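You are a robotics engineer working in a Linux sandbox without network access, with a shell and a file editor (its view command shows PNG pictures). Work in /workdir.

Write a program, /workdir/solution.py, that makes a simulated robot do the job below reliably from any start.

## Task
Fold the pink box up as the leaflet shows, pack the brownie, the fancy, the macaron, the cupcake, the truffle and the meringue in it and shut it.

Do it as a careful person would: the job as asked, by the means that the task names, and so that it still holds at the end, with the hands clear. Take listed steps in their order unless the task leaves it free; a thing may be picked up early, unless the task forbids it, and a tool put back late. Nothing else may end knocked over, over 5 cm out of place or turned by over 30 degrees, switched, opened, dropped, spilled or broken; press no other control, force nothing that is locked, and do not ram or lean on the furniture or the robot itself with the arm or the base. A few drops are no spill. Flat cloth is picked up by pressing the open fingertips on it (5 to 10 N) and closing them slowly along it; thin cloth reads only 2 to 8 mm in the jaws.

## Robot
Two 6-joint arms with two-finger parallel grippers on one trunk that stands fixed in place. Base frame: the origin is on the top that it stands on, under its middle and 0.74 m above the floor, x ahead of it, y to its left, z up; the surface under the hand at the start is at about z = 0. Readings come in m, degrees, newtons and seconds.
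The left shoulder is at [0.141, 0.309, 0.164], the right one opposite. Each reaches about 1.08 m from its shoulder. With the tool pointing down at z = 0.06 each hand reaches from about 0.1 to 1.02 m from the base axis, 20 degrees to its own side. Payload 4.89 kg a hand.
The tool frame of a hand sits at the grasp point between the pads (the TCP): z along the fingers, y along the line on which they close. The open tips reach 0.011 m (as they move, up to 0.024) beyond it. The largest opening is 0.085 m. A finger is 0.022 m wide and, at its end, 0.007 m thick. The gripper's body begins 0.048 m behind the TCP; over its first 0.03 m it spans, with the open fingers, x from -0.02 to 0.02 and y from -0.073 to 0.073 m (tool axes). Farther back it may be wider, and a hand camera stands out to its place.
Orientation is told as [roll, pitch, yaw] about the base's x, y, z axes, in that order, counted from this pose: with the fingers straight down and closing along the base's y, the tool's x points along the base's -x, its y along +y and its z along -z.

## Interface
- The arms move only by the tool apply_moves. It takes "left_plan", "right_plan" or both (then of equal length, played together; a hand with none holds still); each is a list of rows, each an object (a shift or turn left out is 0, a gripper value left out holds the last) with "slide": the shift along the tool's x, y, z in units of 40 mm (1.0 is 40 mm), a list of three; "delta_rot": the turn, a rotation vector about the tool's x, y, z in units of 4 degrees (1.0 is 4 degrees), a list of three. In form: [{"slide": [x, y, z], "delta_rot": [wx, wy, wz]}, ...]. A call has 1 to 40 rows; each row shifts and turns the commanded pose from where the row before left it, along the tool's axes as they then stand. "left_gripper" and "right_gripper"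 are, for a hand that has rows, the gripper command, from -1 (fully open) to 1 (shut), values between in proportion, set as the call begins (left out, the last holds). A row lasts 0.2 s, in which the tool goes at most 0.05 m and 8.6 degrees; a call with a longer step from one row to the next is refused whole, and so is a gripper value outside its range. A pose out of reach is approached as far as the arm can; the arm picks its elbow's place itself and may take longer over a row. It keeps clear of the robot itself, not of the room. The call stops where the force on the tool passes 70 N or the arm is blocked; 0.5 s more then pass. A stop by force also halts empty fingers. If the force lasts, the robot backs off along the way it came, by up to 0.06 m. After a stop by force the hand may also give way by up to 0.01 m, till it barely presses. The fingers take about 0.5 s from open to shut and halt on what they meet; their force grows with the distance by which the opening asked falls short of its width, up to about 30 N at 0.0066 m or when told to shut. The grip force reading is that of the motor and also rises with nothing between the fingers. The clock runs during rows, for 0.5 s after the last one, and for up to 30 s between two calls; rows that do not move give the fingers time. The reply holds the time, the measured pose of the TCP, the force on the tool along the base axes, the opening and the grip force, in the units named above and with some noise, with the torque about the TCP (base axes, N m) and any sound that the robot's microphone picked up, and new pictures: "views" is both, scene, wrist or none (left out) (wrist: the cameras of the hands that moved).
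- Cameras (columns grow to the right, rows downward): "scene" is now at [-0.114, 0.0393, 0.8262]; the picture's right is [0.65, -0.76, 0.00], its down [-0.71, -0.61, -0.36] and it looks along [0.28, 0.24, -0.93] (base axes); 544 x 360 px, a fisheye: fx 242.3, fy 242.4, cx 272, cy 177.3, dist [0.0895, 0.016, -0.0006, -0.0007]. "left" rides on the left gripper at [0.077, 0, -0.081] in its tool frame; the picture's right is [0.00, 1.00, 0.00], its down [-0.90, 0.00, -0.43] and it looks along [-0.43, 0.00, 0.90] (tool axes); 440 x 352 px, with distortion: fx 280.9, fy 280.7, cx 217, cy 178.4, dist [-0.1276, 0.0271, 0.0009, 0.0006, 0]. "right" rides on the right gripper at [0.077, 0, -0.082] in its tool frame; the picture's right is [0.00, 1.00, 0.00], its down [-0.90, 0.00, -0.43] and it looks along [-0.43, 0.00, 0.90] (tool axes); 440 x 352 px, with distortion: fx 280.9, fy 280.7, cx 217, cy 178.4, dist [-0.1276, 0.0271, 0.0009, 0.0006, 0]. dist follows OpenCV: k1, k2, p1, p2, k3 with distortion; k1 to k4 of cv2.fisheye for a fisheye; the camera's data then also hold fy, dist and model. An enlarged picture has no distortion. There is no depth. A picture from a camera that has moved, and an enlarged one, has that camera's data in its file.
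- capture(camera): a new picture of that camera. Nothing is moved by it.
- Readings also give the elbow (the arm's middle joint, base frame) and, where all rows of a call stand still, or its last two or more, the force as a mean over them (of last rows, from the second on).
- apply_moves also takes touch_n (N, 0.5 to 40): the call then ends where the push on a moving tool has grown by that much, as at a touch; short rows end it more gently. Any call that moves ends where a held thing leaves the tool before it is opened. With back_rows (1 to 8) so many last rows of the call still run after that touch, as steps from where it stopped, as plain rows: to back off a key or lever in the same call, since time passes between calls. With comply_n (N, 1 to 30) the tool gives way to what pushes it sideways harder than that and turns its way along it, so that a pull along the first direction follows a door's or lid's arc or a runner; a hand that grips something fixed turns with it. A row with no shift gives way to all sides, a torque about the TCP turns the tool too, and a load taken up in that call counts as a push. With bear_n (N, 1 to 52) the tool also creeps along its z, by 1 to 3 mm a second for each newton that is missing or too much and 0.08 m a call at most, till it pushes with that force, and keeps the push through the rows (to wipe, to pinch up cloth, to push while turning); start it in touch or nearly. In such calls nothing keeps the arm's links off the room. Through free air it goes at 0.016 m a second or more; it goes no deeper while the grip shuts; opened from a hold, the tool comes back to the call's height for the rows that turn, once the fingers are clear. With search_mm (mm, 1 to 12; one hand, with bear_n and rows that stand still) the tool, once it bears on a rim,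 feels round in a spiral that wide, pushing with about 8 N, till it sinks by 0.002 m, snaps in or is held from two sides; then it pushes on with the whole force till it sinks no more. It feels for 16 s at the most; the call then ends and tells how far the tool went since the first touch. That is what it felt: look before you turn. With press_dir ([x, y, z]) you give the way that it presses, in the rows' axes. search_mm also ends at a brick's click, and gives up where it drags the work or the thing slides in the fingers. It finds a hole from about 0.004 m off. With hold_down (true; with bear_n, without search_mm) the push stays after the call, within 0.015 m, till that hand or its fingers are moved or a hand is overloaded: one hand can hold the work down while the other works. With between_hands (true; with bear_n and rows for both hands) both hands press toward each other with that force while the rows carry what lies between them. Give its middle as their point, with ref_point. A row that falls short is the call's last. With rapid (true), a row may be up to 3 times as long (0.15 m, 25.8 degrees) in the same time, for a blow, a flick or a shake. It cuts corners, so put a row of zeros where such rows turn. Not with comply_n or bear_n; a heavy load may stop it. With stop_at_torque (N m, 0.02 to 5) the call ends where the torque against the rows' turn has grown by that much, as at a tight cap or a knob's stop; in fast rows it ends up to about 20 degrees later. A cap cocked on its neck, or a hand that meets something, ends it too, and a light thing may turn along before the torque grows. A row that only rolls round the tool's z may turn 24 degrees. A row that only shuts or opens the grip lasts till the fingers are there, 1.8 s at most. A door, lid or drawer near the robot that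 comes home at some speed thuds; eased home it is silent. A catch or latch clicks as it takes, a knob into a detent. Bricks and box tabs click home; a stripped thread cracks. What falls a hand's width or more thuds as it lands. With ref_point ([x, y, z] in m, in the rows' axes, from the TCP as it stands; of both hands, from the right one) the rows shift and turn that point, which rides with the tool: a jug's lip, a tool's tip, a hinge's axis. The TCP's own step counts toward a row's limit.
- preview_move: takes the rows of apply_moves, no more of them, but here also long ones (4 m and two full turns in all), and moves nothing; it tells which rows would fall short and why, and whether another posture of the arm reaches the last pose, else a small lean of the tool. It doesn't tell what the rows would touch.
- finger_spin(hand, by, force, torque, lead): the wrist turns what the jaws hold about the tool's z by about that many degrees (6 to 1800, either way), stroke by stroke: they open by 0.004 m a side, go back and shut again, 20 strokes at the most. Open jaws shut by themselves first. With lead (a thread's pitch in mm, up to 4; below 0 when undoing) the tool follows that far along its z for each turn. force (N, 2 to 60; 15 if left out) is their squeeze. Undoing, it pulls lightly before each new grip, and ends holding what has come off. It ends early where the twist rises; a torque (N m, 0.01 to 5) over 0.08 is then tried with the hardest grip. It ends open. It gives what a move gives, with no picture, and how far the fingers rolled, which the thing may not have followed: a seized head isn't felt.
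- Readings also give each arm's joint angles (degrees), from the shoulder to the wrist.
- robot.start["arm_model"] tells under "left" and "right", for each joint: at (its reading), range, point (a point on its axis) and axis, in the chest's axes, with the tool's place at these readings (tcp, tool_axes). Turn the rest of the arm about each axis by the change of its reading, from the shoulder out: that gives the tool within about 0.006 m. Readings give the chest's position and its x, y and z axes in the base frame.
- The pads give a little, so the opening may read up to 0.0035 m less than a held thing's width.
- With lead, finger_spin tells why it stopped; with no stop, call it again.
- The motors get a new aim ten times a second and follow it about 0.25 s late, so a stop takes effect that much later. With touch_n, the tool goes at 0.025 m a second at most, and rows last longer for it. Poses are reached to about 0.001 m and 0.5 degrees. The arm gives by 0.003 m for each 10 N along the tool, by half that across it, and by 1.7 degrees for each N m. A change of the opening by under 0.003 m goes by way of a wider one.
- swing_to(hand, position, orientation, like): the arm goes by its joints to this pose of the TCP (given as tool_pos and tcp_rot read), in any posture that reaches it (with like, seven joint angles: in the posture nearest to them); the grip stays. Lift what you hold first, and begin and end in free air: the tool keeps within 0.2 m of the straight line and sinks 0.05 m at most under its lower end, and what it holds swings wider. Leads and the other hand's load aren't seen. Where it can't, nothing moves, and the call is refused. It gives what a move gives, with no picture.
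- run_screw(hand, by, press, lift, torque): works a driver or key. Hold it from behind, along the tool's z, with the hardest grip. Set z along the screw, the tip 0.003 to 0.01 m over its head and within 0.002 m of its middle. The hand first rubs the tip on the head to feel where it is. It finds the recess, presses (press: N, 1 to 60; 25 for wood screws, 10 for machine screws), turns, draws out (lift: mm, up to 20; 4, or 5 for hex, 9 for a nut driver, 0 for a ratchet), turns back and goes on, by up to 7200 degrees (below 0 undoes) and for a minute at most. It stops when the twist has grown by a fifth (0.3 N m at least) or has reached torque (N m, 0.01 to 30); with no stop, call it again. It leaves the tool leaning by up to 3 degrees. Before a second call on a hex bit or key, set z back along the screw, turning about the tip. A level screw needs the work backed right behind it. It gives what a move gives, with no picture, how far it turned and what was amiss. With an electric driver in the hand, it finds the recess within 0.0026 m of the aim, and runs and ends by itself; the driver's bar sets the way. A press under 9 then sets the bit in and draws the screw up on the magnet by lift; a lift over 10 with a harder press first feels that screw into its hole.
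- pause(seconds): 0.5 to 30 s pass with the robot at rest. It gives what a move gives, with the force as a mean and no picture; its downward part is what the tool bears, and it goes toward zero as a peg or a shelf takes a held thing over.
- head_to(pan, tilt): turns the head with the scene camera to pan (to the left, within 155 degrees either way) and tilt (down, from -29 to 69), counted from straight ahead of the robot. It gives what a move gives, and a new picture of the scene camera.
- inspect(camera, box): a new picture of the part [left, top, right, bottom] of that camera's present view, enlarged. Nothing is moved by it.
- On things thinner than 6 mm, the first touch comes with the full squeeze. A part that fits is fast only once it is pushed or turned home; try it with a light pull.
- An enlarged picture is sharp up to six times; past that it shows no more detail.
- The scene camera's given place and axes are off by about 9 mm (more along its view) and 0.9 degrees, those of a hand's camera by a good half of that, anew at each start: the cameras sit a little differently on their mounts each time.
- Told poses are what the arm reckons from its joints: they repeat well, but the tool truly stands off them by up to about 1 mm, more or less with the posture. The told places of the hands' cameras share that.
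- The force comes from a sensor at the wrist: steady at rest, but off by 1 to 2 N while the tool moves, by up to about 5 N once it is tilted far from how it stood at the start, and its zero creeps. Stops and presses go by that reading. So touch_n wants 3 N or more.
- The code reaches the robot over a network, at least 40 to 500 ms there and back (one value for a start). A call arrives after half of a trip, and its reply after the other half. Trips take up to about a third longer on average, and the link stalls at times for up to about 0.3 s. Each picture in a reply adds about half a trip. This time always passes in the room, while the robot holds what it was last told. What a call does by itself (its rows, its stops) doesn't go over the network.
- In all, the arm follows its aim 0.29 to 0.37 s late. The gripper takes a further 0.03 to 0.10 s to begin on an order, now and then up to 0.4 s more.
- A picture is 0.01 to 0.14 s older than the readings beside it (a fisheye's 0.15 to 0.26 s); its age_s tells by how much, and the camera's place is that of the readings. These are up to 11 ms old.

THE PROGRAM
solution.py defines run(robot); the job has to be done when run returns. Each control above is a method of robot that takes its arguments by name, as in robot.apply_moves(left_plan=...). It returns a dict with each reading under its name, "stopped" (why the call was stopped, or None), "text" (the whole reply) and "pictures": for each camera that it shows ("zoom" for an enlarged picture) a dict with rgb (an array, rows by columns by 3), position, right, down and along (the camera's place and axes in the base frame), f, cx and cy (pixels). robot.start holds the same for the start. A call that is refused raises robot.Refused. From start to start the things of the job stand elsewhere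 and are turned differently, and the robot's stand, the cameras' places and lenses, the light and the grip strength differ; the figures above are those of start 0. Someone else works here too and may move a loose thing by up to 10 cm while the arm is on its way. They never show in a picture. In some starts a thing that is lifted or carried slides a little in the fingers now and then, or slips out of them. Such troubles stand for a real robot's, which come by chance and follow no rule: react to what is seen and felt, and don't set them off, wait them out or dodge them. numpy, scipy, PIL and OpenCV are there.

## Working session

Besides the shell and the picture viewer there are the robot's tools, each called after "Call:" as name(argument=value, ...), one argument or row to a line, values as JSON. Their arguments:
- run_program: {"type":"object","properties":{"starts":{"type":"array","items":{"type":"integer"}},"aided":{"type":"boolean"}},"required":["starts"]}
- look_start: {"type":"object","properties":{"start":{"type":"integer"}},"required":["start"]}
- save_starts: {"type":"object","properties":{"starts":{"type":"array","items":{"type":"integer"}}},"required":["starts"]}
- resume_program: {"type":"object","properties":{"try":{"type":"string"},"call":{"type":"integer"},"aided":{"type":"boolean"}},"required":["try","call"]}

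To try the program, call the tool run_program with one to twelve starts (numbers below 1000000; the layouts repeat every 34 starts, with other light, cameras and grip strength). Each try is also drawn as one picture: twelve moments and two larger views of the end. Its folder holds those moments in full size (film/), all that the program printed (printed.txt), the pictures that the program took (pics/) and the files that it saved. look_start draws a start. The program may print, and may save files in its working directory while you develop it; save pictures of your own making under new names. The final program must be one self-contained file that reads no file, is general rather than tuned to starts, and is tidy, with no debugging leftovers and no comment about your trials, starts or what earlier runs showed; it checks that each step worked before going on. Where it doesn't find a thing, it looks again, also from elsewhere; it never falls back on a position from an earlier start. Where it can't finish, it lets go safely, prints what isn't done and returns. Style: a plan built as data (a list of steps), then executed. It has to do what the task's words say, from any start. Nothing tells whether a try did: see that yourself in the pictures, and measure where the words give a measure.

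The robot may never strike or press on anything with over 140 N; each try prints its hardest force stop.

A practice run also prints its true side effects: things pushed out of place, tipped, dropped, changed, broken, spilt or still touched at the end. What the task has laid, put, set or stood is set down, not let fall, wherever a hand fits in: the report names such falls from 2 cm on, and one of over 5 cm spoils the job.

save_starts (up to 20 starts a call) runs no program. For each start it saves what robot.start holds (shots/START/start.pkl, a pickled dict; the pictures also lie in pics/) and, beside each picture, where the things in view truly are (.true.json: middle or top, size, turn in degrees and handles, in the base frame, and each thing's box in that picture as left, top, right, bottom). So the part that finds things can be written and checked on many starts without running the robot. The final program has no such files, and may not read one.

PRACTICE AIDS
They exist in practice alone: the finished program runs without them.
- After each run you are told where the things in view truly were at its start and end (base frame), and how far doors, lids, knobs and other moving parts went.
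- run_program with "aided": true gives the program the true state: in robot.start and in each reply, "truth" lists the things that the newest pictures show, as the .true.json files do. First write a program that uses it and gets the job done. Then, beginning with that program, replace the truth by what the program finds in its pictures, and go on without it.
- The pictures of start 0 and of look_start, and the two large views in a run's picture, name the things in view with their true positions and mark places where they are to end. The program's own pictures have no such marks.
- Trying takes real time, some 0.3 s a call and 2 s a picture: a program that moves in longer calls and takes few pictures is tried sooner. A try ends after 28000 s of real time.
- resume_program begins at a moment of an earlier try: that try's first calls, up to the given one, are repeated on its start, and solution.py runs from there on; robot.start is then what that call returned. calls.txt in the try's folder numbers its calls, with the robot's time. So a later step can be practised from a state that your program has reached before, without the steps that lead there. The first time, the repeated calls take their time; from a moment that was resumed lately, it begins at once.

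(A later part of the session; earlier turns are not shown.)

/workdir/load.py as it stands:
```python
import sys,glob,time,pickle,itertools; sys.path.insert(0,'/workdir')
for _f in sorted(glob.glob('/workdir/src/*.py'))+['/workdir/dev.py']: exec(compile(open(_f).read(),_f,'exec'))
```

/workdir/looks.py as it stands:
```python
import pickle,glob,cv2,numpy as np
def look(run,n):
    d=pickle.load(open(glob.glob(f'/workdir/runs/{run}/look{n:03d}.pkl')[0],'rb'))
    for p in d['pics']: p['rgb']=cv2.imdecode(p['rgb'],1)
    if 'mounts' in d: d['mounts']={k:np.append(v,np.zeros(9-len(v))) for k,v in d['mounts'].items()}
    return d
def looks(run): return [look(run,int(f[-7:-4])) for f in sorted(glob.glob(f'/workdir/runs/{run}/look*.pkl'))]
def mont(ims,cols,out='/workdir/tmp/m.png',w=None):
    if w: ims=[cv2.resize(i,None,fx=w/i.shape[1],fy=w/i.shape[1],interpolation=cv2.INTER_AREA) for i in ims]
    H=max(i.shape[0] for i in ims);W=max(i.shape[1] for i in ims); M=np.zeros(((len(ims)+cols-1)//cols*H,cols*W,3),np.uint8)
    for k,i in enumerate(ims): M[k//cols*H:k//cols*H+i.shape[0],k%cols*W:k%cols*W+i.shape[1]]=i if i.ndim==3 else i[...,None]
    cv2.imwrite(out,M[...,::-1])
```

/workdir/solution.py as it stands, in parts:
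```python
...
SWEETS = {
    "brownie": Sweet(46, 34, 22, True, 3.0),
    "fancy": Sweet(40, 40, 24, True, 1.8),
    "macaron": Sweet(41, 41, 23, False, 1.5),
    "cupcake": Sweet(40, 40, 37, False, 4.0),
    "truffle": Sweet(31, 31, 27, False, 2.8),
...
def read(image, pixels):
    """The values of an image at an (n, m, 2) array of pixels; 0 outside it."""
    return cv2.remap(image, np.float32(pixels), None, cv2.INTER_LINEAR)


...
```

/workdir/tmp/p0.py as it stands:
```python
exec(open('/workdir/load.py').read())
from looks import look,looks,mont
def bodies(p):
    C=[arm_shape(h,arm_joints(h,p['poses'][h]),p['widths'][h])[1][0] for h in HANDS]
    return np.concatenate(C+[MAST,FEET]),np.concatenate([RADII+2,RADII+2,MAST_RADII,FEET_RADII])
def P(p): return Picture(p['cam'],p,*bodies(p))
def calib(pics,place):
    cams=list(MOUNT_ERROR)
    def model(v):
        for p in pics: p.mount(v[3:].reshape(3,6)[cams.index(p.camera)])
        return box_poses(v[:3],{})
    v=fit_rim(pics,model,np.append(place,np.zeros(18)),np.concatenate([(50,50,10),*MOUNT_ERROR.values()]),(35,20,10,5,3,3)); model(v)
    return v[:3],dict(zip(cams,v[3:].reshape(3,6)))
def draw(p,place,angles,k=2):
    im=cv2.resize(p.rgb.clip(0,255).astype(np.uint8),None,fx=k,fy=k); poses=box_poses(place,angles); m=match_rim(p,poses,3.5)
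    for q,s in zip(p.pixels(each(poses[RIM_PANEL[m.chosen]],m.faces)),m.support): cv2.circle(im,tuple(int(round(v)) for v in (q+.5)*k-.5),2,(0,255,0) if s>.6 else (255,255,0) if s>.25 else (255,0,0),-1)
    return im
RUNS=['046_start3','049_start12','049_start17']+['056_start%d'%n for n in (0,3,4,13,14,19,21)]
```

View /workdir/runs/057_start5/film.png

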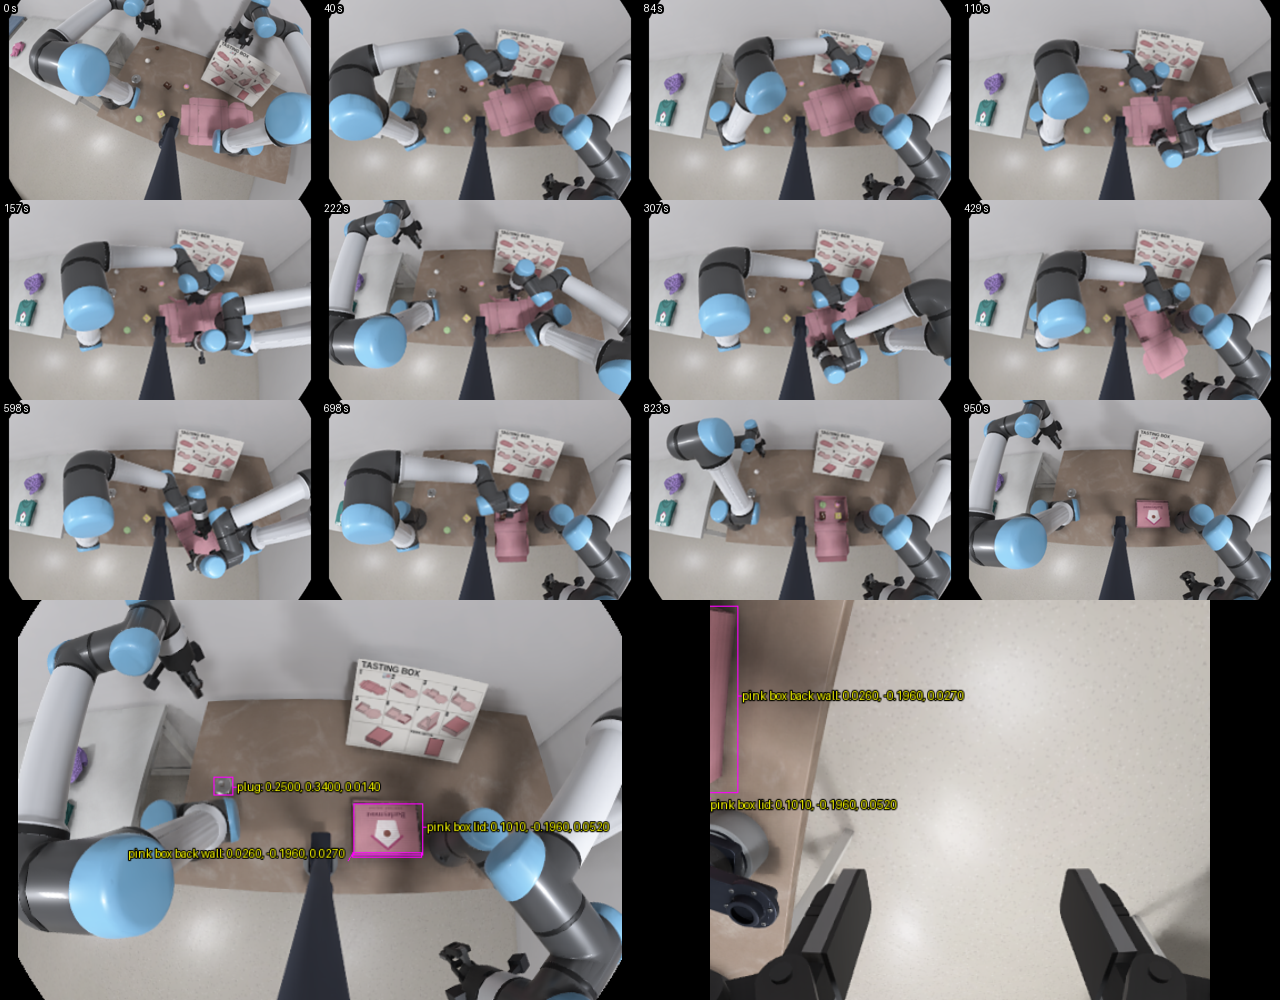

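Call:
run_program(
  starts=[0,1,2,3,4,6,13,14],
  aided=true,
)

```text
start 0: the program ran to its end; ended at 1092 s after 696 calls; force stops 0; side effects: none; picture: runs/058_start0/film.png
truly, at the start (base frame, m): pink box middle [0.028, -0.153, 0.001], turned 171.0 degrees; brownie middle [0.132, 0.234, 0.011], turned 96.0 degrees; pink box inside top [0.028, -0.154, 0.002], turned 171.0 degrees; fancy middle [0.0, 0.118, 0.012], turned 76.0 degrees; macaron middle [-0.007, 0.282, 0.012], turned 158.0 degrees; cupcake middle [0.516, 0.293, 0.018], turned 25.0 degrees; truffle middle [0.435, 0.336, 0.013], turned -91.0 degrees; meringue middle [0.117, 0.109, 0.016], turned 134.0 degrees; leaflet middle [0.391, -0.153, 0.133], turned -83.0 degrees; pink box left front ear middle [0.169, -0.067, 0.001], turned to -0.0 degrees (shut 90.0, open 0.0)
truly, at the end (base frame, m): plug middle [0.2, 0.39, 0.014], turned -168.0 degrees; pink box back wall middle [0.027, -0.195, 0.027], turned to 87.7 degrees (shut 90.0, open 0.0); pink box right back ear middle [0.03, -0.122, 0.026], turned to 89.5 degrees (shut 90.0, open 0.0); pink box lid middle [0.102, -0.194, 0.053], turned to 92.1 degrees (shut 90.0, open 0.0); pink box left lid wing middle [0.107, -0.291, 0.033], turned to 92.7 degrees (shut 90.0, open 0.0)
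truly, parts that move: pink box left front ear turns from 90 (shut) to 0 (open) degrees: -0 at the start, -76.2 to 159 on the way, 90.1 at the end; pink box right back ear turns from 90 (shut) to 0 (open) degrees: 0 at the start, -80 to 158.2 on the way, 89.5 at the end; pink box right lid wing turns from 90 (shut) to 0 (open) degrees: 0 at the start, 0 to 162.4 on the way, 94.9 at the end; pink box right side turns from 90 (shut) to 0 (open) degrees: 0 at the start, 0 to 163.5 on the way, 90.5 at the end; pink box back wall turns from 90 (shut) to 0 (open) degrees: -0 at the start, -0.4 to 90.5 on the way, 87.7 at the end; pink box lid turns from 90 (shut) to 0 (open) degrees: 0 at the start, 0 to 92.1 on the way, 92.1 at the end; pink box lid flap turns from 90 (shut) to 0 (open) degrees: 0 at the start, 0 to 112.1 on the way, 87.7 at the end; pink box right front ear turns from 90 (shut) to 0 (open) degrees: -0 at the start, -78.2 to 157.6 on the way, 89.6 at the end
 #1 around [-0.1  4.8  0.7] 9 8 8 9 10 8
 #2 around [ 0.8 -0.2  0.6] 1 1 1 2 2 1
 #6 133s [ 1.3 -0.5  0.3] q0.95 ls94/94
 #12 194s [1.  0.7 0.4] q0.97 rs94/95
 #20 264s [ 0.4  0.2 -0.1] q0.95 rfe94/92
 #24 310s [ 0.8 -0.4 -0.2] q0.93 lbe91/92
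 #32 377s [ 2.3 -0.6  0.1] q0.93 lfe93/93
 #36 423s [ 1.1 -0.3  0.3] q0.93 rbe93/92
 #42 475s [ 1.8 -0.6 -0.1] q0.94 fw43/0
  !! ['heard: click, click']
510 L5 o0.0 g19.9 F[-1,1,8] B[ 95. -186. -35.] t0 wt=88 iw=91 fw=90 lfe=90 rfe=90 ls=90 rs=91 lbe=91
 #49 563s [ 1.6 -1.   0.2] q0.75 llw94/93
 #55 620s [2.7 0.8 0.1] q0.78 rlw95/95
 #61 675s [ 2.8 -1.1  0.2] q0.96 lf52/52
  !! ['stopped in row 1 (left hand): the held thing left the tool; the comman']
770 L1 o39.1 g1.9 F[0,0,0] B[ 134. -190. -90.] t0 rlw=95 rbe=91 lf=52 llw=93
 #110 holds meringue False q0.65 slip14 z0 o38.9 g0.0
 #111 holds meringue False q0.65 slip14 z0 o38.9 g0.0
 #121 1081s [ 2.  -0.9 -0.2] q0.95 l93/92
 #122 1092s [ 1.7 -0.7 -0.3] q0.95 l93/92
The box is folded, packed and shut.

start 1: the program ran to its end; ended at 1050 s after 683 calls; force stops 0; side effects: none; picture: runs/058_start1/film.png
truly, at the start (base frame, m): pink box middle [0.087, -0.188, 0.001], turned 142.0 degrees; brownie middle [0.273, 0.003, 0.011], turned 0.0 degrees; pink box inside top [0.087, -0.189, 0.002], turned 142.0 degrees; fancy middle [0.224, 0.186, 0.012], turned -25.0 degrees; macaron middle [0.438, 0.157, 0.012], turned -136.0 degrees; cupcake middle [0.524, 0.252, 0.018], turned -9.0 degrees; truffle middle [0.555, 0.369, 0.013], turned -21.0 degrees; meringue middle [0.217, 0.278, 0.016], turned 19.0 degrees; leaflet middle [0.429, -0.22, 0.133], turned -85.0 degrees; plug middle [0.25, 0.39, 0.014], turned -168.0 degrees; pink box left front ear middle [0.253, -0.183, 0.001], turned to -0.0 degrees (shut 90.0, open 0.0); pink box inner wall middle [0.188, -0.061, 0.001], turned to -0.0 degrees (shut 90.0, open 0.0)
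truly, at the end (base frame, m): plug middle [0.25, 0.39, 0.014], turned -168.0 degrees; pink box back wall middle [0.028, -0.195, 0.027], turned to 87.7 degrees (shut 90.0, open 0.0); pink box right back ear middle [0.031, -0.122, 0.026], turned to 89.5 degrees (shut 90.0, open 0.0); pink box lid middle [0.104, -0.195, 0.052], turned to 93.0 degrees (shut 90.0, open 0.0); pink box left lid wing middle [0.107, -0.291, 0.032], turned to 93.2 degrees (shut 90.0, open 0.0)
truly, parts that move: pink box left front ear turns from 90 (shut) to 0 (open) degrees: -0 at the start, -77.7 to 158.6 on the way, 90.1 at the end; pink box inner wall turns from 90 (shut) to 0 (open) degrees: -0 at the start, -0 to 96.6 on the way, 87.3 at the end; pink box right lid wing turns from 90 (shut) to 0 (open) degrees: 0 at the start, 0 to 162 on the way, 94.4 at the end; pink box right back ear turns from 90 (shut) to 0 (open) degrees: 0 at the start, -81.5 to 158.4 on the way, 89.5 at the end; pink box lid flap turns from 90 (shut) to 0 (open) degrees: 0 at the start, 0 to 111.4 on the way, 86.9 at the end; pink box lid turns from 90 (shut) to 0 (open) degrees: -0 at the start, -0.2 to 93 on the way, 93 at the end; pink box back wall turns from 90 (shut) to 0 (open) degrees: -0 at the start, -0.5 to 90.5 on the way, 87.7 at the end; pink box right side turns from 90 (shut) to 0 (open) degrees: 0 at the start, 0 to 163.9 on the way, 90.8 at the end
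 #1 around [ 3.  -5.5 -0.6] 6 3 4 7 5 3
 #2 around [ 1.3 -0.  -0.4] 2 1 1 3 2 1
 #8 150s [0.4 0.8 0.3] q0.95 ls94/94
 #14 211s [0.3 0.2 0.2] q0.96 rs94/95
 #22 280s [ 0.1  0.2 -0.2] q0.96 rfe94/92
 #26 325s [ 0.6  0.3 -0.4] q0.92 lbe92/92
 #34 391s [1.  0.1 0. ] q0.93 lfe93/92
 #38 436s [ 0.9 -0.5 -0.3] q0.88 rbe95/92
 #44 487s [ 0.6 -0.3 -0.1] q0.93 fw43/42
  !! ['heard: click, click']
520 L5 o0.0 g25.5 F[-2,2,13] B[ 109. -183. -35.] t0 wt=88 iw=91 fw=90 lfe=90 rfe=90 ls=90 rs=91 lbe=92
 #51 572s [ 0.9 -1.3  0.1] q0.73 llw94/94
 #57 628s [ 2.   0.  -0.2] q0.79 rlw95/95
 #63 681s [ 1.9 -0.4 -0.2] q0.96 lf50/51
  !! ['stopped in row 1 (left hand): the held thing left the tool; the comman']
764 L1 o38.4 g0.0 F[0,1,1] B[ 134. -187. -90.] t0 lf=51 llw=93 rbe=91 rlw=94
 #78 holds fancy False q1.04 slip12 z0 o38.4 g0.0
  !! ['stopped in row 1 (left hand): the held thing left the tool; the comman']
856 L1 o36.7 g0.7 F[-1,0,2] B[ 135. -188. -90.] t0
 #95 holds cupcake True q1.04 slip4 z78 o36.7 g0.8
 #107 holds meringue False q0.82 slip16 z0 o39.4 g0.0
 #117 1040s [ 1.  -0.3  0.3] q0.92 l93/93
 #118 1050s [0.9 0.1 0.3] q0.95 l93/93
The box is folded, packed and shut.

start 2: the program ran to its end; ended at 912 s after 673 calls; force stops 0; side effects: none; picture: runs/058_start2/film.png
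truly, at the start (base frame, m): pink box middle [0.078, -0.175, 0.001], turned 167.0 degrees; brownie middle [0.433, 0.093, 0.011], turned -58.0 degrees; pink box inside top [0.078, -0.176, 0.002], turned 167.0 degrees; fancy middle [0.199, 0.126, 0.012], turned -144.0 degrees; macaron middle [0.354, -0.005, 0.012], turned 18.0 degrees; cupcake middle [0.296, 0.218, 0.018], turned 61.0 degrees; truffle middle [0.455, 0.395, 0.013], turned 105.0 degrees; meringue middle [0.472, 0.318, 0.016], turned -130.0 degrees; plug middle [0.25, 0.34, 0.014], turned -168.0 degrees; leaflet middle [0.414, -0.34, 0.133], turned -105.0 degrees; pink box left front ear middle [0.226, -0.101, 0.001], turned to -0.0 degrees (shut 90.0, open 0.0)
truly, at the end (base frame, m): plug middle [0.25, 0.34, 0.014], turned -168.0 degrees; pink box left back ear middle [0.031, -0.269, 0.027], turned to 89.5 degrees (shut 90.0, open 0.0); pink box back wall middle [0.027, -0.196, 0.027], turned to 87.7 degrees (shut 90.0, open 0.0); pink box right back ear middle [0.03, -0.123, 0.027], turned to 89.5 degrees (shut 90.0, open 0.0); pink box lid middle [0.102, -0.196, 0.053], turned to 92.3 degrees (shut 90.0, open 0.0); pink box left lid wing middle [0.106, -0.293, 0.033], turned to 92.3 degrees (shut 90.0, open 0.0)
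truly, parts that move: pink box left front ear turns from 90 (shut) to 0 (open) degrees: -0 at the start, -76.2 to 158 on the way, 90.2 at the end; pink box right back ear turns from 90 (shut) to 0 (open) degrees: 0 at the start, -81.8 to 158.3 on the way, 89.5 at the end; pink box right lid wing turns from 90 (shut) to 0 (open) degrees: 0 at the start, 0 to 160.1 on the way, 92.8 at the end; pink box right side turns from 90 (shut) to 0 (open) degrees: 0 at the start, 0 to 164 on the way, 90 at the end; pink box lid turns from 90 (shut) to 0 (open) degrees: 0 at the start, -0.1 to 92.3 on the way, 92.3 at the end; pink box back wall turns from 90 (shut) to 0 (open) degrees: -0 at the start, -0.4 to 90.5 on the way, 87.7 at the end; pink box right front ear turns from 90 (shut) to 0 (open) degrees: -0 at the start, -79.6 to 157.4 on the way, 89.6 at the end; pink box lid flap turns from 90 (shut) to 0 (open) degrees: 0 at the start, 0 to 110.3 on the way, 87.5 at the end
 #1 around [ 0.8 -8.5 -1. ] 11 8 10 9 11 10
 #2 around [ 0.3  1.5 -0.4] 2 1 1 1 2 3
 #8 136s [ 0.   1.1 -0.1] q0.97 ls94/93
 #14 190s [ 1.   1.1 -0.3] q0.97 rs94/95
 #22 250s [0.4 1.2 0.3] q0.90 rfe94/92
 #26 289s [0.1 0.7 0.3] q0.92 lbe93/92
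 #34 346s [1.1 0.6 0.3] q0.94 lfe94/92
 #38 387s [0.8 0.7 0.2] q0.89 rbe93/92
 #44 432s [0.4 1.1 0.5] q0.96 fw43/0
  !! ['heard: click, click']
465 L5 o0.0 g13.4 F[-1,-1,8] B[ 109. -180. -36.] t0 wt=88 iw=91 fw=90 lfe=90 rfe=90 ls=90 rs=90 lbe=92
 #51 512s [ 0.5 -0.6 -0. ] q0.71 llw93/93
 #57 560s [ 1.3  1.4 -0.1] q0.80 rlw93/93
 #63 606s [1.4 0.2 0.2] q0.96 lf50/50
  !! ['stopped in row 1 (left hand): the held thing left the tool; the comman']
647 L1 o31.6 g0.1 F[0,0,0] B[ 135. -190. -90.] t0 lf=50 llw=92
 #75 fancy z95 [0.2 0.3 1. ] q0.63
  !! ['stopped in row 1 (left hand): the held thing left the tool; the comman']
715 L1 o40.8 g2.7 F[0,-1,0] B[ 135. -190. -90.] t0 rbe=91
  !! ['stopped in row 1 (left hand): the held thing left the tool; the comman']
787 L3 o29.2 g1.8 F[0,-1,0] B[ 136. -190. -90.] t0 rlw=93
 #115 903s [0.9 0.5 0.3] q0.94 l91/92
 #116 912s [0.6 0.6 0.2] q0.96 l93/92
The box is folded, packed and shut.

start 3: the program ran to its end; ended at 870 s after 696 calls; force stops 0; side effects: none; picture: runs/058_start3/film.png
truly, at the start (base frame, m): pink box middle [0.152, -0.25, 0.001], turned 178.0 degrees; brownie middle [0.348, 0.095, 0.011], turned -62.0 degrees; pink box inside top [0.152, -0.251, 0.002], turned 178.0 degrees; fancy middle [0.019, 0.157, 0.012], turned -146.0 degrees; macaron middle [0.381, 0.004, 0.012], turned 34.0 degrees; cupcake middle [0.42, 0.401, 0.018], turned -161.0 degrees; meringue middle [0.462, 0.159, 0.016], turned -152.0 degrees; leaflet middle [0.443, -0.281, 0.133], turned -104.0 degrees; plug middle [0.25, 0.34, 0.014], turned -168.0 degrees; pink box left front ear middle [0.283, -0.149, 0.001], turned to -0.0 degrees (shut 90.0, open 0.0); pink box left side middle [0.279, -0.255, 0.001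], turned to 0.0 degrees (shut 90.0, open 0.0)
truly, at the end (base frame, m): plug middle [0.25, 0.34, 0.014], turned -168.0 degrees; pink box back wall middle [0.027, -0.196, 0.027], turned to 87.7 degrees (shut 90.0, open 0.0); pink box right back ear middle [0.03, -0.123, 0.027], turned to 89.5 degrees (shut 90.0, open 0.0); pink box lid middle [0.102, -0.196, 0.053], turned to 92.4 degrees (shut 90.0, open 0.0); pink box left lid wing middle [0.106, -0.292, 0.032], turned to 91.8 degrees (shut 90.0, open 0.0)
truly, parts that move: pink box left front ear turns from 90 (shut) to 0 (open) degrees: -0 at the start, -76.9 to 157.6 on the way, 90.1 at the end; pink box left side turns from 90 (shut) to 0 (open) degrees: 0 at the start, 0 to 163.1 on the way, 90.3 at the end; pink box right side turns from 90 (shut) to 0 (open) degrees: 0 at the start, 0 to 163.6 on the way, 90 at the end; pink box right front ear turns from 90 (shut) to 0 (open) degrees: -0 at the start, -78.4 to 157.5 on the way, 89.6 at the end; pink box right back ear turns from 90 (shut) to 0 (open) degrees: 0 at the start, -80.4 to 158.6 on the way, 89.5 at the end; pink box wall top turns from 90 (shut) to 0 (open) degrees: -0 at the start, -0.4 to 102 on the way, 88.7 at the end; pink box inner wall turns from 90 (shut) to 0 (open) degrees: -0 at the start, -0 to 104.4 on the way, 90.5 at the end; pink box front wall turns from 90 (shut) to 0 (open) degrees: -0 at the start, -3 to 90.5 on the way, 89.5 at the end
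 #1 around [-8.4 -2.4  0.8] 14 15 15 23 20 18
 #2 around [-0.1  1.5 -0.4] 3 2 2 3 2 2
 #8 131s [ 0.4  1.1 -0.4] q0.93 ls94/93
 #14 180s [-0.   0.9 -0.4] q0.97 rs93/94
 #22 237s [-0.   2.2 -0.2] q0.95 rfe95/92
 #26 272s [ 0.1  1.8 -0. ] q0.94 lbe93/92
 #34 325s [1.1 1.2 0.5] q0.92 lfe93/92
 #38 362s [-0.3  0.3  0.4] q0.93 rbe94/92
 #44 404s [ 0.2  1.  -0.3] q0.96 fw43/0
  !! ['heard: click, click']
437 L5 o0.0 g11.2 F[-1,0,6] B[ 107. -180. -36.] t0 wt=88 iw=91 fw=90 rfe=90 lfe=90 rs=90 ls=90 rbe=91
 #51 479s [1.  0.1 0.4] q0.85 llw93/92
 #57 524s [ 2.2  2.2 -0.1] q0.80 rlw95/94
 #63 566s [2.1 0.6 0.5] q0.93 lf48/50
 #121 862s [0.9 1.2 0.4] q0.93 l91/92
 #122 870s [0.6 1.5 0.5] q0.95 l93/92
The box is folded, packed and shut.

start 4: the program ran to its end; ended at 896 s after 710 calls; force stops 0; side effects: none; picture: runs/058_start4/film.png
truly, at the start (base frame, m): pink box middle [0.136, -0.165, 0.001], turned 166.0 degrees; brownie middle [0.333, 0.246, 0.011], turned 86.0 degrees; pink box inside top [0.135, -0.167, 0.002], turned 166.0 degrees; fancy middle [0.064, 0.079, 0.012], turned -73.0 degrees; macaron middle [0.206, 0.279, 0.012], turned 124.0 degrees; cupcake middle [0.252, 0.131, 0.018], turned -58.0 degrees; truffle middle [0.475, 0.405, 0.013], turned -94.0 degrees; meringue middle [0.373, 0.431, 0.016], turned 157.0 degrees; leaflet middle [0.441, -0.117, 0.133], turned -90.0 degrees; pink box left front ear middle [0.285, -0.093, 0.001], turned to -0.0 degrees (shut 90.0, open 0.0); pink box inner wall middle [0.175, -0.008, 0.001], turned to -0.0 degrees (shut 90.0, open 0.0); pink box wall top middle [0.169, -0.035, 0.001], turned to -0.0 degrees (shut 90.0, open 0.0); plug middle [0.25, 0.39, 0.014], turned -168.0 degrees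; pink box left side middle [0.259, -0.197, 0.001], turned to 0.0 degrees (shut 90.0, open 0.0); pink box front wall middle [0.162, -0.063, 0.001], turned to -0.0 degrees (shut 90.0, open 0.0)
truly, at the end (base frame, m): plug middle [0.25, 0.39, 0.014], turned -168.0 degrees; pink box left back ear middle [0.029, -0.268, 0.027], turned to 89.5 degrees (shut 90.0, open 0.0); pink box back wall middle [0.026, -0.195, 0.027], turned to 87.7 degrees (shut 90.0, open 0.0); pink box right back ear middle [0.029, -0.121, 0.027], turned to 89.5 degrees (shut 90.0, open 0.0); pink box lid middle [0.101, -0.195, 0.053], turned to 92.4 degrees (shut 90.0, open 0.0); pink box left lid wing middle [0.104, -0.292, 0.032], turned to 91.5 degrees (shut 90.0, open 0.0)
truly, parts that move: pink box left front ear turns from 90 (shut) to 0 (open) degrees: -0 at the start, -76.4 to 158.8 on the way, 90.1 at the end; pink box inner wall turns from 90 (shut) to 0 (open) degrees: -0 at the start, -0 to 98 on the way, 90.2 at the end; pink box wall top turns from 90 (shut) to 0 (open) degrees: -0 at the start, -0.6 to 101.9 on the way, 89 at the end; pink box left side turns from 90 (shut) to 0 (open) degrees: 0 at the start, 0 to 162.9 on the way, 90 at the end; pink box front wall turns from 90 (shut) to 0 (open) degrees: -0 at the start, -1.5 to 90.5 on the way, 89.5 at the end; pink box right back ear turns from 90 (shut) to 0 (open) degrees: 0 at the start, -77.1 to 157.7 on the way, 89.5 at the end; pink box right side turns from 90 (shut) to 0 (open) degrees: 0 at the start, 0 to 162.7 on the way, 90 at the end; pink box right lid wing turns from 90 (shut) to 0 (open) degrees: 0 at the start, 0 to 160.5 on the way, 92.7 at the end
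 #1 around [-2.6  3.6 -0.7] 3 3 2 1 6 5
 #2 around [-0.9 -0.5 -0.2] 0 1 2 1 2 1
  !! ['stopped in row 1 (left hand): the held thing left the tool; the comman']
92 L1 o38.4 g0.0 F[0,0,1] B[ 136. -165. -14.] t0
 #6 holds fancy False q0.92 slip14 z0 o38.4 g0.0
 #13 148s [-0.4  0.2  0.3] q0.95 ls93/93
 #19 198s [-0.4  0.3 -0.4] q0.95 rs92/93
 #27 255s [-0.9 -0.1  0.1] q0.94 rfe95/92
 #31 291s [-0.4  0.3  0.1] q0.92 lbe93/92
 #39 344s [ 0.1 -1.  -0.3] q0.91 lfe93/92
 #43 381s [-0.  -0.4 -0.2] q0.93 rbe93/92
 #49 424s [-1.  -0.1 -0.1] q0.95 fw44/0
  !! ['stopped in row 4 (left hand): the held thing left the tool; the comman']
448 L4 o7.1 g1.1 F[0,1,0] B[ 107. -183. -35.] t0 iw=98 fw=90 wt=81 rfe=90 lfe=90 rs=90 ls=90 rbe=91
  !! ['heard: click, click']
454 L5 o0.0 g28.4 F[-1,1,6] B[ 107. -183. -35.] t0 wt=89 iw=90
 #56 497s [ 0.3 -1.2 -0.2] q0.85 llw92/92
 #62 543s [ 0.3 -0.5 -0.2] q0.76 rlw96/93
 #68 586s [ 0.2 -0.2 -0.3] q0.94 lf49/50
 #83 holds fancy False q0.88 slip12 z0 o38.4 g0.1
 #84 holds fancy False q0.91 slip10 z0 o38.4 g0.1
 #99 holds cupcake True q0.98 slip6 z14 o36.1 g1.3
  !! ['stopped in row 1 (left hand): the held thing left the tool; the comman']
769 L1 o28.8 g0.1 F[-1,0,0] B[ 137. -191. -90.] t0 lf=50 llw=92 rlw=93 lbe=91
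 #106 holds truffle False q1.07 slip14 z0 o28.8 g0.0
 #123 887s [-0.6 -0.1 -0.1] q0.94 l91/92
 #124 895s [-0.8  0.  -0.2] q0.95 l93/92
The box is folded, packed and shut.

start 6: the program ran to its end; ended at 1038 s after 699 calls; force stops 0; side effects: none; picture: runs/058_start6/film.png
truly, at the start (base frame, m): pink box middle [0.076, -0.219, 0.001], turned -154.0 degrees; brownie middle [0.033, 0.099, 0.011], turned 54.0 degrees; pink box inside top [0.076, -0.22, 0.002], turned -154.0 degrees; fancy middle [0.114, 0.216, 0.012], turned 127.0 degrees; macaron middle [0.373, 0.182, 0.012], turned 153.0 degrees; cupcake middle [0.179, 0.131, 0.018], turned 46.0 degrees; truffle middle [0.472, 0.347, 0.013], turned -87.0 degrees; meringue middle [0.515, 0.25, 0.016], turned 108.0 degrees; leaflet middle [0.435, -0.222, 0.133], turned -94.0 degrees; plug middle [0.25, 0.34, 0.014], turned -168.0 degrees; pink box left front ear middle [0.143, -0.068, 0.001], turned to -0.0 degrees (shut 90.0, open 0.0); pink box left side middle [0.19, -0.163, 0.001], turned to 0.0 degrees (shut 90.0, open 0.0)
truly, at the end (base frame, m): plug middle [0.25, 0.34, 0.014], turned -168.0 degrees; pink box left back ear middle [0.032, -0.269, 0.027], turned to 89.5 degrees (shut 90.0, open 0.0); pink box back wall middle [0.028, -0.196, 0.027], turned to 87.7 degrees (shut 90.0, open 0.0); pink box right back ear middle [0.031, -0.123, 0.026], turned to 89.5 degrees (shut 90.0, open 0.0); pink box lid middle [0.103, -0.196, 0.052], turned to 93.1 degrees (shut 90.0, open 0.0); pink box left lid wing middle [0.107, -0.292, 0.031], turned to 93.0 degrees (shut 90.0, open 0.0)
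truly, parts that move: pink box left front ear turns from 90 (shut) to 0 (open) degrees: -0 at the start, -76.4 to 157.7 on the way, 90.1 at the end; pink box left side turns from 90 (shut) to 0 (open) degrees: 0 at the start, 0 to 162.9 on the way, 90.2 at the end; pink box right front ear turns from 90 (shut) to 0 (open) degrees: -0 at the start, -77.5 to 157.8 on the way, 89.6 at the end; pink box right side turns from 90 (shut) to 0 (open) degrees: 0 at the start, 0 to 163.2 on the way, 90.6 at the end; pink box front wall turns from 90 (shut) to 0 (open) degrees: -0 at the start, -2.3 to 90.5 on the way, 89.5 at the end; pink box wall top turns from 90 (shut) to 0 (open) degrees: -0 at the start, -0.5 to 102 on the way, 89.9 at the end; pink box inner wall turns from 90 (shut) to 0 (open) degrees: -0 at the start, -0 to 97.8 on the way, 89.3 at the end; pink box right back ear turns from 90 (shut) to 0 (open) degrees: 0 at the start, -79.2 to 157.9 on the way, 89.5 at the end
 #1 around [ -8.  -10.8   0.4] 15 16 19 17 22 21
 #2 around [-1.2  0.4  0.2] 0 3 1 1 3 2
 #8 144s [-0.5  0.9 -0.1] q0.90 ls94/94
 #14 204s [-0.7  0.4 -0.5] q0.96 rs93/94
 #22 271s [-0.4  0.2 -0.2] q0.91 rfe93/92
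 #26 313s [-0.5  1.4 -0.4] q0.94 lbe91/92
 #34 376s [ 0.9  0.6 -0.1] q0.92 lfe94/92
 #38 421s [0.7 0.4 0.3] q0.87 rbe92/92
 #44 471s [-0.3  0.6  0.2] q0.95 fw43/42
  !! ['heard: click, click']
502 L5 o0.0 g19.1 F[-1,1,6] B[ 108. -182. -36.] t0 wt=88 iw=91 fw=90 rfe=90 lfe=90 rs=91 ls=90 rbe=91
 #51 553s [-0.1 -0.9 -0.1] q0.66 llw93/93
 #57 606s [0.8 1.3 0. ] q0.80 rlw95/94
 #63 657s [ 1.2 -0.3  0.3] q0.94 lf48/51
 #80 holds fancy True q1.05 slip4 z72 o39.3 g2.3
 #108 holds meringue False q0.01 slip14 z0 o38.9 g0.0
Could not pack the meringue: the meringue has slipped out of the fingers.
 #109 holds meringue False q0.01 slip14 z0 o38.9 g0.0
 #110 around [ 0.5 -0.  -0.5] nan nan nan nan nan 2
 #111 919s [ 0.2  0.1 -0.4] q0.97 lf50/51 lbe89/91 llw94/93 rbe89/91 rlw93/93
 #124 1028s [-0.2 -0.5  0.4] q0.92 l93/93
 #125 1038s [-0.4 -0.   0.3] q0.95 l93/93
The box is folded, packed and shut.

start 13: the program ran to its end; ended at 869 s after 698 calls; force stops 0; side effects: none; picture: runs/058_start13/film.png
truly, at the start (base frame, m): pink box middle [0.126, -0.188, 0.001], turned 175.0 degrees; brownie middle [0.107, 0.155, 0.011], turned 66.0 degrees; pink box inside top [0.126, -0.189, 0.002], turned 175.0 degrees; fancy middle [0.317, 0.209, 0.012], turned 62.0 degrees; macaron middle [0.28, -0.005, 0.012], turned 11.0 degrees; cupcake middle [0.541, 0.238, 0.018], turned -91.0 degrees; truffle middle [0.434, 0.228, 0.013], turned -178.0 degrees; meringue middle [0.221, 0.064, 0.016], turned 4.0 degrees; leaflet middle [0.471, -0.105, 0.133], turned -89.0 degrees; pink box left front ear middle [0.262, -0.094, 0.001], turned to -0.0 degrees (shut 90.0, open 0.0); pink box left side middle [0.252, -0.2, 0.001], turned to 0.0 degrees (shut 90.0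, open 0.0); plug middle [0.25, 0.34, 0.014], turned -168.0 degrees
truly, at the end (base frame, m): plug middle [0.25, 0.34, 0.014], turned -168.0 degrees; pink box back wall middle [0.029, -0.196, 0.027], turned to 87.7 degrees (shut 90.0, open 0.0); pink box right back ear middle [0.032, -0.123, 0.027], turned to 89.5 degrees (shut 90.0, open 0.0); pink box lid middle [0.104, -0.196, 0.053], turned to 92.6 degrees (shut 90.0, open 0.0); pink box left lid wing middle [0.108, -0.293, 0.032], turned to 91.8 degrees (shut 90.0, open 0.0)
truly, parts that move: pink box left front ear turns from 90 (shut) to 0 (open) degrees: -0 at the start, -76 to 157.5 on the way, 90.3 at the end; pink box left side turns from 90 (shut) to 0 (open) degrees: 0 at the start, 0 to 162.8 on the way, 90.2 at the end; pink box right back ear turns from 90 (shut) to 0 (open) degrees: 0 at the start, -80.5 to 158.2 on the way, 89.5 at the end; pink box right side turns from 90 (shut) to 0 (open) degrees: 0 at the start, 0 to 163.6 on the way, 90 at the end; pink box right lid wing turns from 90 (shut) to 0 (open) degrees: 0 at the start, 0 to 161 on the way, 93.3 at the end; pink box right front ear turns from 90 (shut) to 0 (open) degrees: -0 at the start, -78.5 to 157.9 on the way, 89.6 at the end; pink box wall top turns from 90 (shut) to 0 (open) degrees: -0 at the start, -0.2 to 101.9 on the way, 90.6 at the end; pink box front wall turns from 90 (shut) to 0 (open) degrees: -0 at the start, -2 to 90.5 on the way, 89.5 at the end
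 #1 around [-19.  -11.5  -0.2] 18 16 16 14 15 16
 #2 around [-0.3  1.4 -0.5] 2 2 2 3 2 2
 #12 141s [-0.8  0.8 -0.1] q0.94 ls93/93
 #18 191s [ 0.4  2.  -0.5] q0.96 rs94/94
 #26 248s [-0.6  1.6  0.1] q0.94 rfe95/92
 #30 284s [0.5 0.9 0.4] q0.91 lbe93/92
 #38 337s [0.9 0.7 0.1] q0.92 lfe93/92
 #42 374s [-0.2  0.7 -0. ] q0.95 rbe93/92
 #48 416s [-0.4  0.5 -0.2] q0.96 fw43/0
  !! ['stopped in row 3 (left hand): the held thing left the tool; the comman']
437 L4 o7.4 g0.0 F[0,0,0] B[ 108. -183. -35.] t0 iw=98 fw=90 wt=81 rfe=90 lfe=90 rs=90 ls=90 rbe=91
  !! ['heard: click, click']
443 L5 o0.0 g25.0 F[-1,2,8] B[ 108. -183. -35.] t0 wt=89 iw=90
 #55 486s [0.4 0.3 0.3] q0.72 llw93/92
 #61 531s [1.1 1.6 0.1] q0.76 rlw93/93
 #67 574s [0.9 0.6 0.1] q0.95 lf49/50
  !! ['stopped in row 2 (left hand): the held thing left the tool; the comman']
672 L3 o40.2 g0.1 F[1,0,1] B[ 136. -190. -90.] t0 lf=50 llw=92 rlw=93
 #89 holds macaron False q0.94 slip12 z0 o40.2 g0.1
  !! ['stopped in row 1 (left hand): the held thing left the tool; the comman']
712 L1 o36.7 g0.3 F[0,0,1] B[ 136. -189. -90.] t0 lbe=91
  !! ['stopped in row 1 (left hand): the held thing left the tool; the comman']
748 L1 o28.9 g0.1 F[0,0,1] B[ 137. -190. -90.] t0
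 #104 holds truffle False q1.03 slip18 z0 o28.9 g0.1
 #121 860s [-0.2  1.   0.2] q0.95 l92/93
 #122 869s [-0.3  1.1  0.3] q0.95 l93/93
The box is folded, packed and shut.

start 14: the program ran to its end; ended at 881 s after 698 calls; force stops 0; side effects: none; picture: runs/058_start14/film.png
truly, at the start (base frame, m): pink box middle [0.166, -0.167, 0.001], turned -154.0 degrees; brownie middle [0.2, 0.338, 0.011], turned -78.0 degrees; pink box inside top [0.167, -0.168, 0.002], turned -154.0 degrees; fancy middle [0.173, 0.207, 0.012], turned 169.0 degrees; macaron middle [0.282, 0.255, 0.012], turned 49.0 degrees; cupcake middle [0.504, 0.483, 0.018], turned 63.0 degrees; truffle middle [0.499, 0.313, 0.013], turned -87.0 degrees; meringue middle [0.416, 0.355, 0.016], turned 91.0 degrees; leaflet middle [0.467, -0.015, 0.133], turned -78.0 degrees; pink box left side middle [0.281, -0.111, 0.001], turned to 0.0 degrees (shut 90.0, open 0.0); pink box left front ear middle [0.234, -0.016, 0.001], turned to -0.0 degrees (shut 90.0, open 0.0); pink box left back ear middle [0.326, -0.206, 0.001], turned to 0.0 degrees (shut 90.0, open 0.0); pink box left lid wing middle [0.365, -0.305, 0.001], turned to 0.0 degrees (shut 90.0, open 0.0); pink box front wall middle [0.12, -0.072, 0.001], turned to -0.0 degrees (shut 90.0, open 0.0); pink box wall top middle [0.108, -0.047, 0.001], turned to -0.0 degrees (shut 90.0, open 0.0); pink box back wall middle [0.213, -0.262, 0.001], turned to -0.0 degrees (shut 90.0, open 0.0)
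truly, at the end (base frame, m): plug middle [0.25, 0.44, 0.014], turned -168.0 degrees; pink box back wall middle [0.029, -0.196, 0.027], turned to 87.7 degrees (shut 90.0, open 0.0); pink box right back ear middle [0.032, -0.124, 0.026], turned to 89.5 degrees (shut 90.0, open 0.0); leaflet middle [0.467, -0.015, 0.133], turned -78.0 degrees; pink box lid middle [0.104, -0.196, 0.052], turned to 92.7 degrees (shut 90.0, open 0.0); pink box left lid wing middle [0.108, -0.293, 0.032], turned to 92.3 degrees (shut 90.0, open 0.0)
truly, parts that move: pink box left side turns from 90 (shut) to 0 (open) degrees: 0 at the start, 0 to 163.3 on the way, 90.1 at the end; pink box left front ear turns from 90 (shut) to 0 (open) degrees: -0 at the start, -77.2 to 158.1 on the way, 90.3 at the end; pink box left back ear turns from 90 (shut) to 0 (open) degrees: 0 at the start, -79.1 to 158.3 on the way, 89.5 at the end; pink box left lid wing turns from 90 (shut) to 0 (open) degrees: 0 at the start, 0 to 160.2 on the way, 92.3 at the end; pink box front wall turns from 90 (shut) to 0 (open) degrees: -0 at the start, -1.4 to 90.5 on the way, 89.5 at the end; pink box wall top turns from 90 (shut) to 0 (open) degrees: -0 at the start, -0.6 to 102.2 on the way, 89.1 at the end; pink box back wall turns from 90 (shut) to 0 (open) degrees: -0 at the start, -0.5 to 90.5 on the way, 87.7 at the end; pink box right front ear turns from 90 (shut) to 0 (open) degrees: -0 at the start, -79 to 157 on the way, 89.6 at the end
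 #1 around [16.9  7.3  0.3] 19 18 17 18 16 17
 #2 around [ 0.4  0.9 -0.1] 3 2 1 2 1 2
 #8 134s [ 0.9  0.8 -0.2] q0.79 ls94/93
 #14 183s [ 0.8  0.7 -0.4] q0.96 rs94/94
 #22 237s [ 0.2  1.4 -0.1] q0.89 rfe93/91
 #26 272s [ 0.8  1.6 -0.1] q0.92 lbe91/92
 #34 324s [ 2.5  0.6 -0.2] q0.81 lfe95/92
 #38 361s [ 0.7  0.9 -0.4] q0.67 rbe93/92
 #44 404s [ 0.4  0.4 -0.2] q0.87 fw43/0
  !! ['heard: click, click']
437 L5 o0.0 g22.3 F[-2,2,8] B[ 107. -184. -36.] t0 wt=88 iw=91 fw=90 lfe=90 rfe=90 ls=90 rs=91 lbe=91
 #50 459s [1.6 0.4 0.2] q0.45
 #51 478s [1.8 0.  0. ] q0.60 llw93/93
 #57 522s [ 2.1  1.  -0.1] q0.75 rlw94/93
 #63 564s [ 2.5  0.8 -0.2] q0.93 lf49/50
  !! ['stopped in row 1 (left hand): the held thing left the tool; the comman']
601 L1 o35.2 g0.4 F[-2,0,0] B[ 136. -191. -90.] t0 lf=50 llw=93 rlw=93
 #71 holds brownie True q0.82 slip6 z14 o31.6 g0.7
 #72 holds brownie True q0.80 slip8 z56 o31.6 g0.7
 #77 holds brownie True q0.87 slip4 z15 o32.0 g0.6
 #79 holds brownie True q0.96 slip4 z76 o32.0 g0.9
 #98 holds cupcake True q0.95 slip4 z15 o36.7 g1.3
  !! ['stopped in row 1 (left hand): the held thing left the tool; the comman']
761 L1 o29.2 g1.7 F[0,0,0] B[ 137. -189. -90.] t0
 #114 holds meringue True q0.78 slip6 z76 o39.6 g1.1
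 #121 873s [1.3 0.6 0.3] q0.93 l92/93
 #122 881s [0.8 0.6 0.2] q0.95 l94/93
The box is folded, packed and shut.
```

```bash
cd /workdir
cp solution.py tmp/sol058.py; cp -r src tmp/src058
cat > tmp/q6.py <<'E'
exec(open('/workdir/tmp/p0.py').read()); ims=[]
for n in range(103,114):
    d=look('058_start6',n); t=d['truth'].get('meringue'); p=d['pics'][-1]
    print(n,d['tag'],round(d['t']),np.array(t['centre'])*1000,t.get('tilt'),t.get('size'),p['poses']['left'][:3,3],round(p['widths']['left'],1))
    if n in (106,107,108,112): ims.append(p['rgb'])
mont(ims,4)
for r in '0 1 2 3 4 6 13 14'.split():
    T=look('058_start'+r,110)['truth']; print(r,[[round(s*1000,1) for s in T[n]['size']] for n in SWEETS])
E
python3 tmp/q6.py; grep -n "" runs/058_start6/calls.txt | awk '$0 ~ /(8[7-9][0-9]|90[0-5])\.[0-9]/' | cut -c1-130 | head -30
```

```text
103 sweet 882 [515. 250.  16.] 0 [0.04, 0.04, 0.031] [517.5 251.1  93.5] 58.1
104 sweet 885 [515. 250.  16.] 0 [0.04, 0.04, 0.031] [514.8 249.4  58.2] 58.1
105 sweet 892 [515. 250.  16.] 0 [0.04, 0.04, 0.031] [515.6 249.6  24.3] 58.1
106 held 898 [515. 249.  30.] 0 [0.04, 0.04, 0.031] [515.4 249.1  38.6] 38.9
107 box 906 [506. 215.  16.] 0 [0.04, 0.04, 0.031] [ 158.9 -190.   101.8] 38.9
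108 held 906 [506. 215.  16.] 0 [0.04, 0.04, 0.031] [ 158.9 -190.   101.8] 38.9
109 held 906 [506. 215.  16.] 0 [0.04, 0.04, 0.031] [ 158.9 -190.   101.8] 38.9
110 survey 919 [506. 215.  16.] 0 [0.04, 0.04, 0.031] [231.6 760.2 377.8] 38.9
111 box 919 [506. 215.  16.] 0 [0.04, 0.04, 0.031] [231.6 760.2 377.8] 38.9
112 sweet 928 [506. 215.  16.] 0 [0.04, 0.04, 0.031] [506.4 217.8  90.6] 58.1
113 sweet 932 [506. 215.  16.] 0 [0.04, 0.04, 0.031] [504.4 217.2  55.3] 58.1
0 [[46.0, 34.0, 22.0], [40.0, 40.0, 24.0], [41.0, 41.0, 23.0], [40.0, 40.0, 37.0], [31.0, 31.0, 27.0], [40.0, 40.0, 31.0]]
1 [[46.0, 34.0, 22.0], [40.0, 40.0, 24.0], [41.0, 41.0, 23.0], [40.0, 40.0, 37.0], [31.0, 31.0, 27.0], [40.0, 40.0, 31.0]]
2 [[46.0, 34.0, 22.0], [40.0, 40.0, 24.0], [41.0, 41.0, 23.0], [40.0, 40.0, 37.0], [31.0, 31.0, 27.0], [40.0, 40.0, 31.0]]
3 [[46.0, 34.0, 22.0], [40.0, 40.0, 24.0], [41.0, 41.0, 23.0], [40.0, 40.0, 37.0], [31.0, 31.0, 27.0], [40.0, 40.0, 31.0]]
4 [[46.0, 34.0, 22.0], [40.0, 40.0, 24.0], [41.0, 41.0, 23.0], [40.0, 40.0, 37.0], [31.0, 31.0, 27.0], [40.0, 40.0, 31.0]]
6 [[46.0, 34.0, 22.0], [40.0, 40.0, 24.0], [41.0, 41.0, 23.0], [40.0, 40.0, 37.0], [31.0, 31.0, 27.0], [40.0, 40.0, 31.0]]
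13 [[46.0, 34.0, 22.0], [40.0, 40.0, 24.0], [41.0, 41.0, 23.0], [40.0, 40.0, 37.0], [31.0, 31.0, 27.0], [40.0, 40.0, 31.0]]
14 [[46.0, 34.0, 22.0], [40.0, 40.0, 24.0], [41.0, 41.0, 23.0], [40.0, 40.0, 37.0], [31.0, 31.0, 27.0], [40.0, 40.0, 31.0]]
592:592 870.1 s capture
593:593 872.7 s apply_moves
594:594 875.2 s apply_moves
595:595 876.5 s pause
596:596 876.8 s capture
597:597 877.8 s preview_move
598:598 881.5 s apply_moves
599:599 882.8 s pause
600:600 883.1 s capture
601:601 885.4 s apply_moves
602:602 886.8 s pause
603:603 887.1 s capture
604:604 892.2 s apply_moves
605:605 893.5 s pause
606:606 893.9 s capture
607:607 895.5 s apply_moves
608:608 896.6 s apply_moves
609:609 898.1 s apply_moves
610:610 899.4 s pause
611:611 899.7 s capture
612:612 901.3 s apply_moves
613:613 901.8 s preview_move
614:614 905.5 s apply_moves
615:615 905.9 s inspect
```

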